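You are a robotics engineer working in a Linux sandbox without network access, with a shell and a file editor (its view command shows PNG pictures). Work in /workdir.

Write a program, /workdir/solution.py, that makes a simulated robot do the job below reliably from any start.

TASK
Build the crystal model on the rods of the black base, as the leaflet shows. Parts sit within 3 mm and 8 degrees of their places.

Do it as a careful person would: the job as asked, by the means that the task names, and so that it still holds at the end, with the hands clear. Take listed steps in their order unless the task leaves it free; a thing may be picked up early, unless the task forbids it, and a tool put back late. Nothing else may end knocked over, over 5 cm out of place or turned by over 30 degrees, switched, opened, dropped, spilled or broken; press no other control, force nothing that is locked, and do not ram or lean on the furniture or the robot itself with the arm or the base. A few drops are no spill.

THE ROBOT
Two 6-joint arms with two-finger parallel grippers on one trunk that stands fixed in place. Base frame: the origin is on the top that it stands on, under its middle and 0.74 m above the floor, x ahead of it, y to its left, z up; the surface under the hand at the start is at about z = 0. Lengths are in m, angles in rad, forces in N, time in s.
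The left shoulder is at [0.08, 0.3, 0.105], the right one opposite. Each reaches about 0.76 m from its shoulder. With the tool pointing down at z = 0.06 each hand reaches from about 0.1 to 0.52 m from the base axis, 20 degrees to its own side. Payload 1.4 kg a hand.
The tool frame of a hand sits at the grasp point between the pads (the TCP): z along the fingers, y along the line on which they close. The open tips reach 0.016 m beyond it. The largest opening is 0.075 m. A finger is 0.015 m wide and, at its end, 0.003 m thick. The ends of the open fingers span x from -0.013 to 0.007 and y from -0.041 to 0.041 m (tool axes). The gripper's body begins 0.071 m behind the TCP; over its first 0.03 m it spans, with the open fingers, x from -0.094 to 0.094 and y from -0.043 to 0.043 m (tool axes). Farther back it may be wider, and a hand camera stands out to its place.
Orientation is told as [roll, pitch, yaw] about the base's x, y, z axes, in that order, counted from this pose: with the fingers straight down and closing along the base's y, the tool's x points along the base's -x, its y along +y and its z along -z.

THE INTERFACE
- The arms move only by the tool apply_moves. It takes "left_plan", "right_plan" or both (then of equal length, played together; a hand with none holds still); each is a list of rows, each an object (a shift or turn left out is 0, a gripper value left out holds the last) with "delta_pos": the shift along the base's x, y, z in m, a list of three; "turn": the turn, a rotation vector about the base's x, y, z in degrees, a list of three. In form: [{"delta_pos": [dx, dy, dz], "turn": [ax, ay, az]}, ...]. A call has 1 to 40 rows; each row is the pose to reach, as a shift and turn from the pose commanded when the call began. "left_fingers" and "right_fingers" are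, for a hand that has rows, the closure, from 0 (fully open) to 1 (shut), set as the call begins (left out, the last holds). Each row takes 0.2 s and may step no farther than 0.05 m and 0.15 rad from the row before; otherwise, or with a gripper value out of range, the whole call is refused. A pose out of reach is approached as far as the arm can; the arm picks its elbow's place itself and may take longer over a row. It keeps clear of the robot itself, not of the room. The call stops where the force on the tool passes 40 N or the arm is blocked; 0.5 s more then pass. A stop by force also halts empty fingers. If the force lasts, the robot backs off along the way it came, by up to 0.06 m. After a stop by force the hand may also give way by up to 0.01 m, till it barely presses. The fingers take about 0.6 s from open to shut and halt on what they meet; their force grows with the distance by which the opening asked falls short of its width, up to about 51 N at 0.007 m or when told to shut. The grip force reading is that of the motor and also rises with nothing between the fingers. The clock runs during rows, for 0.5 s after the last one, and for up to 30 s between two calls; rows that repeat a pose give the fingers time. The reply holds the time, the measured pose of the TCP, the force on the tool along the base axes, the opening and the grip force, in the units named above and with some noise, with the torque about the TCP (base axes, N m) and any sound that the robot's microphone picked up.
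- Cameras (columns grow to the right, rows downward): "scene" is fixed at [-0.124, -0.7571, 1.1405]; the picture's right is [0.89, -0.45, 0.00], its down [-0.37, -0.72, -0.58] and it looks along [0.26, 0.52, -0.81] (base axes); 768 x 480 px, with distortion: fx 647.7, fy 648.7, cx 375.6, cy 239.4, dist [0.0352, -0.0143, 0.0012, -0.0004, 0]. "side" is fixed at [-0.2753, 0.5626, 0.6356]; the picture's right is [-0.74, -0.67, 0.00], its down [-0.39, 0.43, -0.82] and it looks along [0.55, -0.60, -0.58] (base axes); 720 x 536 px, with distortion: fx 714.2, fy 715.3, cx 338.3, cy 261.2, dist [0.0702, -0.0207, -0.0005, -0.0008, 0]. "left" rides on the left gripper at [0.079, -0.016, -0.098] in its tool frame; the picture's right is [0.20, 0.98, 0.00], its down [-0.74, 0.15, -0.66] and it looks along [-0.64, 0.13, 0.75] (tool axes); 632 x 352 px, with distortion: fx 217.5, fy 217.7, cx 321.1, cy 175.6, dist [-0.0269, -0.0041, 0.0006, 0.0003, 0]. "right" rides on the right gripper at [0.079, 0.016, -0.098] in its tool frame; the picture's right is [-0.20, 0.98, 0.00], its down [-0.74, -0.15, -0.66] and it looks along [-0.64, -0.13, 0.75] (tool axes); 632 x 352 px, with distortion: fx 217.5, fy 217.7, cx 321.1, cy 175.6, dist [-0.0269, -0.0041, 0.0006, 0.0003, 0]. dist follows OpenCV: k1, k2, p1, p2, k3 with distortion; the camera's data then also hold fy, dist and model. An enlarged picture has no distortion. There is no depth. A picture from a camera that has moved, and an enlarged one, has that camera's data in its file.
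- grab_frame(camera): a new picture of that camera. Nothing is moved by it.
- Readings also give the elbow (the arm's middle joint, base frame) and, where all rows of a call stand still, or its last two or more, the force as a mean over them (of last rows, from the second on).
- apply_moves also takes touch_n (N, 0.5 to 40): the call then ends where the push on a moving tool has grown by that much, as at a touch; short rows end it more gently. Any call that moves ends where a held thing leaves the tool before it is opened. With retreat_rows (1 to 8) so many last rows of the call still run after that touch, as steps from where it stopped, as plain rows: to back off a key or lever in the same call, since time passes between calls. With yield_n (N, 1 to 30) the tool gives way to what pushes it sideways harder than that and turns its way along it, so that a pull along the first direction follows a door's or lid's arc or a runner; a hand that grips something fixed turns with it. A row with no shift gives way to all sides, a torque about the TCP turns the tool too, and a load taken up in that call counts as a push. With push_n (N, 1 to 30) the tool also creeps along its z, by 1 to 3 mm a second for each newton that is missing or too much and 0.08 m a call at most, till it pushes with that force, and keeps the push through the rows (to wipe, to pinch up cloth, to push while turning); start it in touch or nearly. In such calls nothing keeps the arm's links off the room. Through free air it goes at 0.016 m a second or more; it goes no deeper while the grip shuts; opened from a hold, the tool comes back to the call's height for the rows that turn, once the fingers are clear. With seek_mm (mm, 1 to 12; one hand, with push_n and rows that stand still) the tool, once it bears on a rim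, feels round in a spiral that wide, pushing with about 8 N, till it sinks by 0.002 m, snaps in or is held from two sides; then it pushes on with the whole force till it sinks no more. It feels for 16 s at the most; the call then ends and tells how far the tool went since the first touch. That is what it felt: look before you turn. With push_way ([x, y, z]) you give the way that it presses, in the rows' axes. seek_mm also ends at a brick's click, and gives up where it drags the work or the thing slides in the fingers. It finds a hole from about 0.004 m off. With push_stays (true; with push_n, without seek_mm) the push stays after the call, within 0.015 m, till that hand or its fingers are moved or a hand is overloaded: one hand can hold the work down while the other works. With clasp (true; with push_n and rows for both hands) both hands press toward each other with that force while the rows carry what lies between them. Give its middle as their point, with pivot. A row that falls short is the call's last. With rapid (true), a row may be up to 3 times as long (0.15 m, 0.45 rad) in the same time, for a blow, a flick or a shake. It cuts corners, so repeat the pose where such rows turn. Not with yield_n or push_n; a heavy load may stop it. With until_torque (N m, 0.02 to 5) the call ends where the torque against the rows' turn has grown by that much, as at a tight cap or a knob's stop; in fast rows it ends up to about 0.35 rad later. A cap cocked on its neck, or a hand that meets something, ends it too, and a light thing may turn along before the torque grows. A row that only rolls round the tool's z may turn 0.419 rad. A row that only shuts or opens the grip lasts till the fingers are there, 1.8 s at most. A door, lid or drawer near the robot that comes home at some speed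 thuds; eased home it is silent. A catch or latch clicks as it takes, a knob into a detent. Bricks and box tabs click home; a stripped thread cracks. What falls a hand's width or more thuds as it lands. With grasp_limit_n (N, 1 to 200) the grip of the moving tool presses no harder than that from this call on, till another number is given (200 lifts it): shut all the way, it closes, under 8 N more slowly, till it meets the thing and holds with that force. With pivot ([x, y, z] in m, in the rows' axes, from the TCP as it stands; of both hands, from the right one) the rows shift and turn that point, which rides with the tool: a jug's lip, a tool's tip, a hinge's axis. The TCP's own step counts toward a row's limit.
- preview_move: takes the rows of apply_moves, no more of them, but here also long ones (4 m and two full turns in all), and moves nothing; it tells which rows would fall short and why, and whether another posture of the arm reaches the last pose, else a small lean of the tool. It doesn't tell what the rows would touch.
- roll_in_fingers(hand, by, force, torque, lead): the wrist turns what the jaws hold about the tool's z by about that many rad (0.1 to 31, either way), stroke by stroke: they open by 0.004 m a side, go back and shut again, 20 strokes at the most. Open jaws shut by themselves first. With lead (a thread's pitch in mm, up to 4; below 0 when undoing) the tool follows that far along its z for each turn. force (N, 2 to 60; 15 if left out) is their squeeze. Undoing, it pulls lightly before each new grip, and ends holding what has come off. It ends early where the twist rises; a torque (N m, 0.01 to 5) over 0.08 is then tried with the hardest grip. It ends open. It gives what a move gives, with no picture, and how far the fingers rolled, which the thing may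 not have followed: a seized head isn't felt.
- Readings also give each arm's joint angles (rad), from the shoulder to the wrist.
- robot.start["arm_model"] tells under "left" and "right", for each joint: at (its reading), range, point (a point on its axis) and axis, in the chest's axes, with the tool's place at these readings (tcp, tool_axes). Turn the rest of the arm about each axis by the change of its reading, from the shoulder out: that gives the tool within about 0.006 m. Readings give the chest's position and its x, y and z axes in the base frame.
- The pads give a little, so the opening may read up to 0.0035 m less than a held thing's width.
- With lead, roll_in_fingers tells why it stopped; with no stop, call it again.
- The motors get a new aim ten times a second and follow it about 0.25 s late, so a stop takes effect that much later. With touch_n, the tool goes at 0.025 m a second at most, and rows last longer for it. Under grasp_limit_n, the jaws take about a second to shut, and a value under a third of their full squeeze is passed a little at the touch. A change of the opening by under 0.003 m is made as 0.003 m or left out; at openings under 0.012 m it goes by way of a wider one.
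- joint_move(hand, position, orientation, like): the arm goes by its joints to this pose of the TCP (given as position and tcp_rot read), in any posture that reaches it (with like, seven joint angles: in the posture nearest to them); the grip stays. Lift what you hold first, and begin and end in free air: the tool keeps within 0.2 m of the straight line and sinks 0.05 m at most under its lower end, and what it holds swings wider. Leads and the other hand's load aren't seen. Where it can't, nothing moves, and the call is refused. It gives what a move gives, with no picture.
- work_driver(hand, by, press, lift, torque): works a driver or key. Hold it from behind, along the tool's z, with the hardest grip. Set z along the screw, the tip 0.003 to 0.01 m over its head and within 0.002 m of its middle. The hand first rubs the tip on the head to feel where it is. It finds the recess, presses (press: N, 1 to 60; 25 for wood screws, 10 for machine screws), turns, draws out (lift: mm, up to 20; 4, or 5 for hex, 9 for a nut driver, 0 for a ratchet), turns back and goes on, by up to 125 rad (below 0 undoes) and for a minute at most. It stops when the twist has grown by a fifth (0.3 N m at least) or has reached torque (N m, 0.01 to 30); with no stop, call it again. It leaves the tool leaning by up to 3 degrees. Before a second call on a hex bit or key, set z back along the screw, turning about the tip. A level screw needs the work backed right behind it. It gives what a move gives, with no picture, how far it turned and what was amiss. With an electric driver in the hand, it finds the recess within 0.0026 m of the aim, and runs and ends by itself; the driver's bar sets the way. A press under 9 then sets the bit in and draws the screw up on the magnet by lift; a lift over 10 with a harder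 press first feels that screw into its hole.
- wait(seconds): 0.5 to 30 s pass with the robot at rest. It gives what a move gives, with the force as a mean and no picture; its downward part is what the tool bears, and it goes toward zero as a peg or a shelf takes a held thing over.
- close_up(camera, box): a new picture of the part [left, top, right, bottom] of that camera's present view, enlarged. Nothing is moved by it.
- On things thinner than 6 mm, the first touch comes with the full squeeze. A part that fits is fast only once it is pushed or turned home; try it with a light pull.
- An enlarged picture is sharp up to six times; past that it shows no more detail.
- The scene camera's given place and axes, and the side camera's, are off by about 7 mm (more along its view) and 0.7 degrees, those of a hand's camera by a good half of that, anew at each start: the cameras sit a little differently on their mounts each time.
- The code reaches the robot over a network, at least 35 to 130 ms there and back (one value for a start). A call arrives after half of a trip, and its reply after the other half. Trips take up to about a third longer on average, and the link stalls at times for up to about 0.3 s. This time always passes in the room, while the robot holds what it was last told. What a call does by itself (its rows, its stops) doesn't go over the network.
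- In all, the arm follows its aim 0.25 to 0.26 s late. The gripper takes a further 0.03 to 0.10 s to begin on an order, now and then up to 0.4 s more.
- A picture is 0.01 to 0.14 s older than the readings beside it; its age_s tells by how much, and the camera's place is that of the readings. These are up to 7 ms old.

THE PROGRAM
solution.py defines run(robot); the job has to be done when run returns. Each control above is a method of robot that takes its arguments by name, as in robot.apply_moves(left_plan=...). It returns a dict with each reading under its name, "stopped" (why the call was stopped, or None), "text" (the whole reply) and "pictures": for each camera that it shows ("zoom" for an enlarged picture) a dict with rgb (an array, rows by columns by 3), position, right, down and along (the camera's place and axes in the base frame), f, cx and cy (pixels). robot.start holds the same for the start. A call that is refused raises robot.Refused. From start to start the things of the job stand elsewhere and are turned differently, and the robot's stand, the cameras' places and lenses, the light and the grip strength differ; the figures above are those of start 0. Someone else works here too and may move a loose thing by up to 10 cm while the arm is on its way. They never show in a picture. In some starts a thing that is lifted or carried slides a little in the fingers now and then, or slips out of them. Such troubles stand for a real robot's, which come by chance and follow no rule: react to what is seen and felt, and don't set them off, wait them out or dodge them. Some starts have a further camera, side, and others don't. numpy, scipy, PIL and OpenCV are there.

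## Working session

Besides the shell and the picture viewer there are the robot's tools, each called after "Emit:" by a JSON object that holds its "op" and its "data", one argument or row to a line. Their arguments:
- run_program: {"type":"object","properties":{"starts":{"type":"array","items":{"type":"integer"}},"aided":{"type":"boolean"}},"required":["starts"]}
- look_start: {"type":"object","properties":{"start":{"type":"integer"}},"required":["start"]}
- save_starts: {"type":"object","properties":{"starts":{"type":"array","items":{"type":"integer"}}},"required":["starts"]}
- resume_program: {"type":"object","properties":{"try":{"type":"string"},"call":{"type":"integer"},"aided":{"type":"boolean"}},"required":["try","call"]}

Start 0 reads:
time_s: 0.0
left_position: [0.3959, 0.2954, 0.1173]
left_tcp_rot: [-0.005, 0.021, 0.002]
left_ft_force: [0.2, -0.7, -0.1]
left_wrist_torque: [-0.01, 0.04, 0.02]
left_opening: 0.075
left_finger_force: 0.1
left_joint angles: [0.009, 0.442, 0.0, 1.318, 1.401, 1.564, 0.01]
left_elbow: [0.193, 0.2989, 0.344]
right_position: [0.3971, -0.2964, 0.1189]
right_tcp_rot: [0.01, 0.033, 0.019]
right_ft_force: [0.2, -0.6, 0.7]
right_wrist_torque: [-0.01, 0.01, -0.03]
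right_opening: 0.075
right_finger_force: 0.0
right_joint angles: [0.009, 0.461, 0.0, 1.286, 1.428, 1.562, -0.012]
right_elbow: [0.197, -0.2989, 0.342]
chest position: [0.0001, -0.0001, 0.1049]
chest axes: [[1.0, 0.0, 0.0], [0.0, 1.0, 0.0], [0.0, 0.0, 1.0]]
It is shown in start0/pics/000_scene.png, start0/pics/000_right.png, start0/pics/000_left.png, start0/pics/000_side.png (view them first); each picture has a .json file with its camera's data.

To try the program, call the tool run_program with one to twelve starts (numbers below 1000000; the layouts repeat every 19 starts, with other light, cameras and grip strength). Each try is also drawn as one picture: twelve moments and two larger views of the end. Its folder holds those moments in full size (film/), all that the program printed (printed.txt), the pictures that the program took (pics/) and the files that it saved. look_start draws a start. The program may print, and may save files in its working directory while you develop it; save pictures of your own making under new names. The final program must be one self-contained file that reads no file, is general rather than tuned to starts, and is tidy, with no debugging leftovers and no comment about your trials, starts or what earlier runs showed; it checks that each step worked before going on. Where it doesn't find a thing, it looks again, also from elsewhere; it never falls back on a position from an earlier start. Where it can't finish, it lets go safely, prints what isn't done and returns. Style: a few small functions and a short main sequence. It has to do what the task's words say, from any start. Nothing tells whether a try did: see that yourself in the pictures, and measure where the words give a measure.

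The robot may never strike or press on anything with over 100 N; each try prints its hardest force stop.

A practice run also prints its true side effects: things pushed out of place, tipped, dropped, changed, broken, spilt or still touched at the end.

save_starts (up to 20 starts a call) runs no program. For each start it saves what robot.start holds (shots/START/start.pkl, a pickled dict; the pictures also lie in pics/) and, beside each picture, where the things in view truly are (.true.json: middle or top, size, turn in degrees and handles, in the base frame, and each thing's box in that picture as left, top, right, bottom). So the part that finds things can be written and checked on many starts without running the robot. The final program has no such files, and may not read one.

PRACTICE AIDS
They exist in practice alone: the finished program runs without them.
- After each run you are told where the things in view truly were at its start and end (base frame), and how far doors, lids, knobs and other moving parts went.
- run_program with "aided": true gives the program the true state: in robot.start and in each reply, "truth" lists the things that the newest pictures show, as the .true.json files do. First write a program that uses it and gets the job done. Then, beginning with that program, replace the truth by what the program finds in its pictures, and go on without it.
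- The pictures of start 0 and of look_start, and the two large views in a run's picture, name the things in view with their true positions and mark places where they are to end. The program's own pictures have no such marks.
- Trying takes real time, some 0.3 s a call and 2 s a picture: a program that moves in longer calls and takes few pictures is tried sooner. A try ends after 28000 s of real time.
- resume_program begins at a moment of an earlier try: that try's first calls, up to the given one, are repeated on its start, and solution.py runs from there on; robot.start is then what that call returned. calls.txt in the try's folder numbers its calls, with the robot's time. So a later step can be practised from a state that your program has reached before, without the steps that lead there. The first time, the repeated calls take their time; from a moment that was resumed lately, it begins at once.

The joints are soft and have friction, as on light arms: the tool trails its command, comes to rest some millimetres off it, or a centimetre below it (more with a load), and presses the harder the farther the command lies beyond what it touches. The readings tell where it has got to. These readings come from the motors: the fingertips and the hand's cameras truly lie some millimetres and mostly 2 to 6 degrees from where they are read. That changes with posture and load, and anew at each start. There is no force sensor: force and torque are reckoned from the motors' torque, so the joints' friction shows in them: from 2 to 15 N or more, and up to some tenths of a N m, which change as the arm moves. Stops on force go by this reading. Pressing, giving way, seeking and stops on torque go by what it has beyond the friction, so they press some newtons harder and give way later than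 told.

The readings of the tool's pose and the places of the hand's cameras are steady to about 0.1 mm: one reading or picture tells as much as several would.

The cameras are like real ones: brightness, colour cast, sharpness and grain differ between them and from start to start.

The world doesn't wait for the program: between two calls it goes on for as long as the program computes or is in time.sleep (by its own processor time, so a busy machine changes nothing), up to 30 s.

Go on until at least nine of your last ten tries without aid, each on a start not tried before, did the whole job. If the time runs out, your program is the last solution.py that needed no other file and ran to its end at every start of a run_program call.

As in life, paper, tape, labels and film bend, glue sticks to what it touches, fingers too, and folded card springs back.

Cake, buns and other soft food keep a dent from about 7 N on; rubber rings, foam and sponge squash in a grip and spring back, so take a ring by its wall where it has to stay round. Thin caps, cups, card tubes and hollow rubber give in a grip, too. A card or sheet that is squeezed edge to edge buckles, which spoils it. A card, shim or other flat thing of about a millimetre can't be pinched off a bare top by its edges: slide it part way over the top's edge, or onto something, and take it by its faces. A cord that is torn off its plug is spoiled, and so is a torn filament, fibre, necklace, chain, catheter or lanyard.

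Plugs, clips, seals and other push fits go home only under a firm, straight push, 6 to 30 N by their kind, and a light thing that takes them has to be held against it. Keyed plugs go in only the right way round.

```bash
cd /workdir; ls -laR . | head -50; cat start0/pics/*.json; nproc; free -g; python3 -V; pip list 2>/dev/null
```

```text
.:
total 16
drwxr-xr-x  4 agent agent 4096 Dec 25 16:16 .
drwxr-xr-x 22 root  root  4096 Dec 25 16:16 ..
drwxr-xr-x  2 agent agent 4096 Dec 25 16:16 pics
drwxr-xr-x  3 agent agent 4096 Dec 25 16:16 start0

./pics:
total 8
drwxr-xr-x 2 agent agent 4096 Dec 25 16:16 .
drwxr-xr-x 4 agent agent 4096 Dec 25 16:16 ..

./start0:
total 12
drwxr-xr-x 3 agent agent 4096 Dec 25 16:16 .
drwxr-xr-x 4 agent agent 4096 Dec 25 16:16 ..
drwxr-xr-x 2 agent agent 4096 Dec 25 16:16 pics

./start0/pics:
total 1564
drwxr-xr-x 2 agent agent   4096 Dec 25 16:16 .
drwxr-xr-x 3 agent agent   4096 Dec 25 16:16 ..
-rw-r--r-- 1 agent agent    276 Jan  1  1970 000_left.json
-rw-r--r-- 1 agent agent 243828 Jan  1  1970 000_left.png
-rw-r--r-- 1 agent agent    278 Jan  1  1970 000_right.json
-rw-r--r-- 1 agent agent 284921 Jan  1  1970 000_right.png
-rw-r--r-- 1 agent agent    277 Jan  1  1970 000_scene.json
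-rw-r--r-- 1 agent agent 516027 Jan  1  1970 000_scene.png
-rw-r--r-- 1 agent agent    280 Jan  1  1970 000_side.json
-rw-r--r-- 1 agent agent 527749 Jan  1  1970 000_side.png
{"position": [0.3194, 0.2799, 0.2172], "right": [-0.2036, 0.979, -0.0015], "down": [0.752, 0.1574, 0.6401], "along": [0.6269, 0.1292, -0.7684], "f": 217.5, "cx": 321.1, "cy": 175.6, "fy": 217.7, "dist": [-0.0269, -0.0041, 0.0006, 0.0003, 0], "model": "radial", "age_s": 0.038}{"position": [0.322, -0.2828, 0.2199], "right": [0.1839, 0.9829, 0.0028], "down": [0.7631, -0.1446, 0.6299], "along": [0.6196, -0.1137, -0.7767], "f": 217.5, "cx": 321.1, "cy": 175.6, "fy": 217.7, "dist": [-0.0269, -0.0041, 0.0006, 0.0003, 0], "model": "radial", "age_s": 0.053}{"position": [-0.124, -0.7571, 1.1405], "right": [0.8912, -0.4536, 0.0], "down": [-0.3688, -0.7246, -0.5822], "along": [0.264, 0.5188, -0.8131], "f": 647.7, "cx": 375.6, "cy": 239.4, "fy": 648.7, "dist": [0.0352, -0.0143, 0.0012, -0.0004, 0], "model": "radial", "age_s": 0.051}{"position": [-0.2753, 0.5626, 0.6356], "right": [-0.7394, -0.6733, 0.0], "down": [-0.3893, 0.4275, -0.8159], "along": [0.5494, -0.6033, -0.5782], "f": 714.2, "cx": 338.3, "cy": 261.2, "fy": 715.3, "dist": [0.0702, -0.0207, -0.0005, -0.0008, 0], "model": "radial", "age_s": 0.054}2
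               total        used        free      shared  buff/cache   available
Mem:               3           0           3           0           0           3
Swap:              0           0           0
Python 3.13.15
```

View /workdir/start0/pics/000_scene.png

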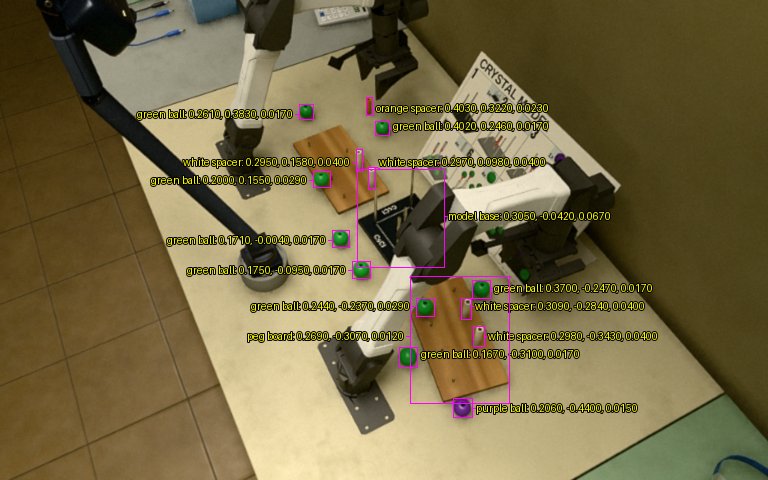

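View /workdir/start0/pics/000_side.png

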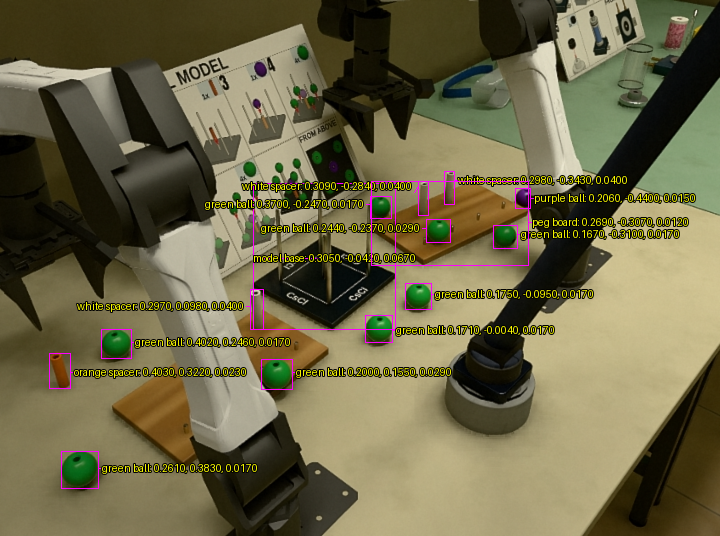

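View /workdir/start0/pics/000_left.png

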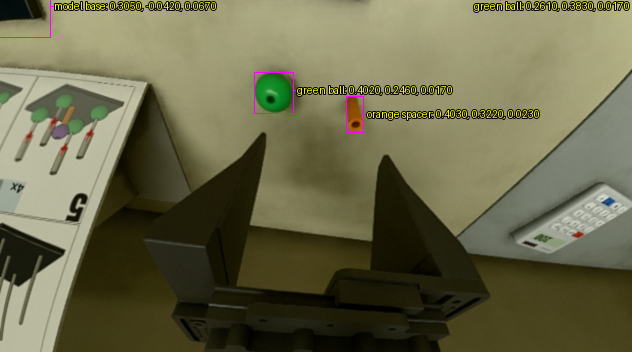

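View /workdir/start0/pics/000_right.png

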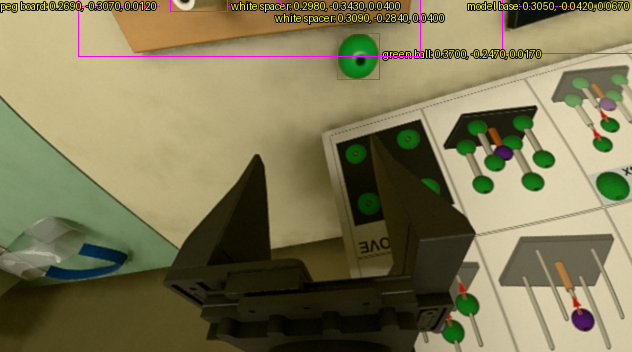

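Emit:
{"op": "save_starts", "data": {
  "starts": [0,1,2,3,4,5,6,7,8,9,10,11,12,13,14,15,16,17,18]
}}

```text
shots/0: start.pkl, pics/000_scene.true.json, pics/000_right.true.json, pics/000_left.true.json, pics/000_side.true.json
shots/1: start.pkl, pics/000_scene.true.json, pics/000_right.true.json, pics/000_left.true.json, pics/000_side.true.json
shots/2: start.pkl, pics/000_scene.true.json, pics/000_right.true.json, pics/000_left.true.json, pics/000_side.true.json
shots/3: start.pkl, pics/000_scene.true.json, pics/000_right.true.json, pics/000_left.true.json, pics/000_side.true.json
shots/4: start.pkl, pics/000_scene.true.json, pics/000_right.true.json, pics/000_left.true.json, pics/000_side.true.json
shots/5: start.pkl, pics/000_scene.true.json, pics/000_right.true.json, pics/000_left.true.json, pics/000_side.true.json
shots/6: start.pkl, pics/000_scene.true.json, pics/000_right.true.json, pics/000_left.true.json, pics/000_side.true.json
shots/7: start.pkl, pics/000_scene.true.json, pics/000_right.true.json, pics/000_left.true.json, pics/000_side.true.json
shots/8: start.pkl, pics/000_scene.true.json, pics/000_right.true.json, pics/000_left.true.json, pics/000_side.true.json
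shots/9: start.pkl, pics/000_scene.true.json, pics/000_right.true.json, pics/000_left.true.json, pics/000_side.true.json
shots/10: start.pkl, pics/000_scene.true.json, pics/000_right.true.json, pics/000_left.true.json, pics/000_side.true.json
shots/11: start.pkl, pics/000_scene.true.json, pics/000_right.true.json, pics/000_left.true.json, pics/000_side.true.json
shots/12: start.pkl, pics/000_scene.true.json, pics/000_right.true.json, pics/000_left.true.json, pics/000_side.true.json
shots/13: start.pkl, pics/000_scene.true.json, pics/000_right.true.json, pics/000_left.true.json, pics/000_side.true.json
shots/14: start.pkl, pics/000_scene.true.json, pics/000_right.true.json, pics/000_left.true.json, pics/000_side.true.json
shots/15: start.pkl, pics/000_scene.true.json, pics/000_right.true.json, pics/000_left.true.json, pics/000_side.true.json
shots/16: start.pkl, pics/000_scene.true.json, pics/000_right.true.json, pics/000_left.true.json, pics/000_side.true.json
shots/17: start.pkl, pics/000_scene.true.json, pics/000_right.true.json, pics/000_left.true.json, pics/000_side.true.json
shots/18: start.pkl, pics/000_scene.true.json, pics/000_right.true.json, pics/000_left.true.json, pics/000_side.true.json
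```

```bash
cd /workdir; ls shots/0 shots/0/pics; cat shots/0/pics/000_scene.true.json; echo; python3 -c "
import pickle
s=pickle.load(open('shots/0/start.pkl','rb'))
for k,v in s.items():
    if k=='pictures':
        for c,p in v.items(): print(c,{a:(b if a!='rgb' else b.shape) for a,b in p.items()})
    else: print(k,repr(v))
"; python3 -c "import cv2,scipy,numpy,PIL;print(cv2.__version__,scipy.__version__,numpy.__version__,PIL.__version__)"; python3 -c "import matplotlib"; python3 -c "import torch"; python3 -c "import sklearn"; which gcc g++ cc
```

```text
shots/0:
pics
start.pkl

shots/0/pics:
000_left.json
000_left.png
000_left.true.json
000_right.json
000_right.png
000_right.true.json
000_scene.json
000_scene.png
000_scene.true.json
000_side.json
000_side.png
000_side.true.json
{"time_s": 0.0, "things": [{"name": "model base", "centre": [0.305, -0.042, 0.067], "size": [0.15, 0.15, 0.133], "yaw": -86.0, "tilt": 0, "foot_top_z": [0.0, 0.133], "box": [357, 169, 444, 267]}, {"name": "green ball", "centre": [0.402, 0.246, 0.017], "size": [0.036, 0.034, 0.033], "yaw": -105.0, "tilt": 0, "foot_top_z": [0.0, 0.033], "box": [375, 121, 389, 135]}, {"name": "green ball", "centre": [0.2, 0.155, 0.029], "size": [0.036, 0.034, 0.033], "yaw": -145.0, "tilt": 0, "foot_top_z": [0.012, 0.045], "box": [313, 171, 330, 187]}, {"name": "white spacer", "centre": [0.297, 0.098, 0.04], "size": [0.013, 0.013, 0.057], "yaw": -88.0, "tilt": 0, "foot_top_z": [0.012, 0.069], "box": [368, 167, 375, 189]}, {"name": "green ball", "centre": [0.171, -0.004, 0.017], "size": [0.036, 0.034, 0.033], "yaw": 170.0, "tilt": 0, "foot_top_z": [0.0, 0.033], "box": [332, 230, 349, 247]}, {"name": "green ball", "centre": [0.261, 0.383, 0.017], "size": [0.036, 0.034, 0.033], "yaw": -167.0, "tilt": 0, "foot_top_z":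 [0.0, 0.033], "box": [299, 104, 313, 119]}, {"name": "white spacer", "centre": [0.295, 0.158, 0.04], "size": [0.013, 0.013, 0.057], "yaw": -88.0, "tilt": 0, "foot_top_z": [0.012, 0.069], "box": [356, 149, 362, 171]}, {"name": "green ball", "centre": [0.244, -0.237, 0.029], "size": [0.036, 0.034, 0.033], "yaw": 56.0, "tilt": 0, "foot_top_z": [0.012, 0.045], "box": [416, 298, 434, 316]}, {"name": "green ball", "centre": [0.175, -0.095, 0.017], "size": [0.036, 0.034, 0.033], "yaw": 71.0, "tilt": 0, "foot_top_z": [0.0, 0.033], "box": [352, 261, 370, 278]}, {"name": "white spacer", "centre": [0.298, -0.343, 0.04], "size": [0.013, 0.013, 0.057], "yaw": -100.0, "tilt": 0, "foot_top_z": [0.012, 0.069], "box": [473, 326, 484, 346]}, {"name": "green ball", "centre": [0.37, -0.247, 0.017], "size": [0.036, 0.034, 0.033], "yaw": 132.0, "tilt": 0, "foot_top_z": [0.0, 0.033], "box": [472, 280, 490, 298]}, {"name": "green ball", "centre": [0.167, -0.31, 0.017], "size": [0.036, 0.034, 0.033], "yaw": -74.0, "tilt": 97, "foot_top_z": [-0.007, 0.041], "box": [399, 347, 417, 367]}, {"name": "white spacer", "centre": [0.309, -0.284, 0.04], "size": [0.013, 0.013, 0.057], "yaw": -100.0, "tilt": 0, "foot_top_z": [0.012, 0.069], "box": [461, 298, 471, 319]}, {"name": "orange spacer", "centre": [0.403, 0.322, 0.023], "size": [0.013, 0.013, 0.047], "yaw": -121.0, "tilt": 0, "foot_top_z": [0.0, 0.047], "box": [366, 97, 372, 115]}, {"name": "purple ball", "centre": [0.206, -0.44, 0.015], "size": [0.033, 0.031, 0.03], "yaw": 60.0, "tilt": 0, "foot_top_z": [0.0, 0.03], "box": [453, 398, 472, 417]}, {"name": "peg board", "centre": [0.269, -0.307, 0.012], "size": [0.24, 0.13, 0.024], "yaw": -100.0, "tilt": 0, "foot_top_z": [0.0, 0.024], "box": [410, 276, 509, 403]}]}
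stopped None
text 'time_s: 0.0\nleft_position: [0.3959, 0.2954, 0.1173]\nleft_tcp_rot: [-0.005, 0.021, 0.002]\nleft_ft_force: [0.2, -0.7, -0.1]\nleft_wrist_torque: [-0.01, 0.04, 0.02]\nleft_opening: 0.075\nleft_finger_force: 0.1\nleft_joint angles: [0.009, 0.442, 0.0, 1.318, 1.401, 1.564, 0.01]\nleft_elbow: [0.193, 0.2989, 0.344]\nright_position: [0.3971, -0.2964, 0.1189]\nright_tcp_rot: [0.01, 0.033, 0.019]\nright_ft_force: [0.2, -0.6, 0.7]\nright_wrist_torque: [-0.01, 0.01, -0.03]\nright_opening: 0.075\nright_finger_force: 0.0\nright_joint angles: [0.009, 0.461, 0.0, 1.286, 1.428, 1.562, -0.012]\nright_elbow: [0.197, -0.2989, 0.342]\nchest position: [0.0001, -0.0001, 0.1049]\nchest axes: [[1.0, 0.0, 0.0], [0.0, 1.0, 0.0], [0.0, 0.0, 1.0]]'
time_s 0.0
left_position [0.3959, 0.2954, 0.1173]
left_tcp_rot [-0.005, 0.021, 0.002]
left_ft_force [0.2, -0.7, -0.1]
left_wrist_torque [-0.01, 0.04, 0.02]
left_opening 0.075
left_finger_force 0.1
left_joint angles [0.009, 0.442, 0.0, 1.318, 1.401, 1.564, 0.01]
left_elbow [0.193, 0.2989, 0.344]
right_position [0.3971, -0.2964, 0.1189]
right_tcp_rot [0.01, 0.033, 0.019]
right_ft_force [0.2, -0.6, 0.7]
right_wrist_torque [-0.01, 0.01, -0.03]
right_opening 0.075
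right_finger_force 0.0
right_joint angles [0.009, 0.461, 0.0, 1.286, 1.428, 1.562, -0.012]
right_elbow [0.197, -0.2989, 0.342]
chest position [0.0001, -0.0001, 0.1049]
chest axes [[1.0, 0.0, 0.0], [0.0, 1.0, 0.0], [0.0, 0.0, 1.0]]
scene {'position': array([-0.124 , -0.7571,  1.1405]), 'right': array([ 0.8912, -0.4536,  0.    ]), 'down': array([-0.3688, -0.7246, -0.5822]), 'along': array([ 0.264 ,  0.5188, -0.8131]), 'f': 647.7, 'cx': 375.6, 'cy': 239.4, 'fy': 648.7, 'dist': array([ 0.0352, -0.0143,  0.0012, -0.0004,  0.    ]), 'model': 'radial', 'age_s': 0.051, 'rgb': (480, 768, 3)}
right {'position': array([ 0.322 , -0.2828,  0.2199]), 'right': array([0.1839, 0.9829, 0.0028]), 'down': array([ 0.7631, -0.1446,  0.6299]), 'along': array([ 0.6196, -0.1137, -0.7767]), 'f': 217.5, 'cx': 321.1, 'cy': 175.6, 'fy': 217.7, 'dist': array([-0.0269, -0.0041,  0.0006,  0.0003,  0.    ]), 'model': 'radial', 'age_s': 0.053, 'rgb': (352, 632, 3)}
left {'position': array([0.3194, 0.2799, 0.2172]), 'right': array([-0.2036,  0.979 , -0.0015]), 'down': array([0.752 , 0.1574, 0.6401]), 'along': array([ 0.6269,  0.1292, -0.7684]), 'f': 217.5, 'cx': 321.1, 'cy': 175.6, 'fy': 217.7, 'dist': array([-0.0269, -0.0041,  0.0006,  0.0003,  0.    ]), 'model': 'radial', 'age_s': 0.038, 'rgb': (352, 632, 3)}
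side {'position': array([-0.2753,  0.5626,  0.6356]), 'right': array([-0.7394, -0.6733,  0.    ]), 'down': array([-0.3893,  0.4275, -0.8159]), 'along': array([ 0.5494, -0.6033, -0.5782]), 'f': 714.2, 'cx': 338.3, 'cy': 261.2, 'fy': 715.3, 'dist': array([ 0.0702, -0.0207, -0.0005, -0.0008,  0.    ]), 'model': 'radial', 'age_s': 0.054, 'rgb': (536, 720, 3)}
arm_model {'left': {'at': [0.0089, 0.44174, 0.0, 1.31807, 1.4022, 1.56451, 0.01047], 'range': [[-2.58309, 3.01942], [-1.53589, 2.05949], [0.0, 0.0], [0.03491, 3.05433], [-1.53589, 1.53589], [0.03491, 3.10669], [-2.05949, 2.05949]], 'point': [[0.06, 0.3, -0.0409], [0.08, 0.2998, 0.0], [0.08, 0.2998, 0.0], [0.1928, 0.2988, 0.2387], [0.4447, 0.2966, 0.2516], [0.4827, 0.2962, 0.1768], [0.4425, 0.2964, 0.1423]], 'axis': [[0.0, 0.0, -1.0], [0.0089, 1.0, 0.0], [0.0, 0.0, 0.0], [0.0089, 1.0, 0.0], [0.0089, 1.0, 0.0], [0.9998, -0.0089, -0.0204], [0.0204, 0.006, 0.9998]], 'slides': [False, False, False, False, False, False, False], 'tcp': [0.3959, 0.2955, 0.0123], 'tool_axes': [[-0.9998, -0.0017, 0.0204], [-0.0018, 1.0, -0.006], [-0.0204, -0.006, -0.9998]]}, 'right': {'at': [0.00785, 0.46077, 0.0, 1.28596, 1.4282, 1.56137, -0.01222], 'range': [[-2.58309, 3.01942], [-1.53589, 2.05949], [0.0, 0.0], [0.03491, 3.05433], [-1.53589, 1.53589], [0.03491, 3.10669], [-2.05949, 2.05949]], 'point': [[0.06, -0.3, -0.0409], [0.08, -0.2998, 0.0], [0.08, -0.2998, 0.0], [0.1974, -0.2989, 0.2365], [0.4491, -0.2969, 0.2527], [0.4861, -0.2966, 0.1774], [0.4454, -0.2966, 0.1435]], 'axis': [[0.0, 0.0, 1.0], [-0.0079, 1.0, 0.0], [0.0, 0.0, 0.0], [-0.0079, 1.0, 0.0], [-0.0079, 1.0, 0.0], [-0.9994, -0.0079, 0.0333], [-0.0333, 0.0091, -0.9994]], 'slides': [False, False, False, False, False, False, False], 'tcp': [0.3971, -0.2963, 0.014], 'tool_axes': [[-0.9993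, -0.02, 0.0332], [-0.0197, 0.9998, 0.0098], [-0.0333, 0.0091, -0.9994]]}}
4.12.0 1.16.1 2.3.5 12.3.0Traceback (most recent call last):
  File "<string>", line 1, in <module>
    import matplotlib
ModuleNotFoundError: No module named 'matplotlib'
Traceback (most recent call last):
  File "<string>", line 1, in <module>
    import torch
ModuleNotFoundError: No module named 'torch'
Traceback (most recent call last):
  File "<string>", line 1, in <module>
    import sklearn
ModuleNotFoundError: No module named 'sklearn'
which: no gcc in (/usr/local/sbin:/usr/local/bin:/usr/sbin:/usr/bin:/sbin:/bin)
which: no g++ in (/usr/local/sbin:/usr/local/bin:/usr/sbin:/usr/bin:/sbin:/bin)
which: no cc in (/usr/local/sbin:/usr/local/bin:/usr/sbin:/usr/bin:/sbin:/bin)
```

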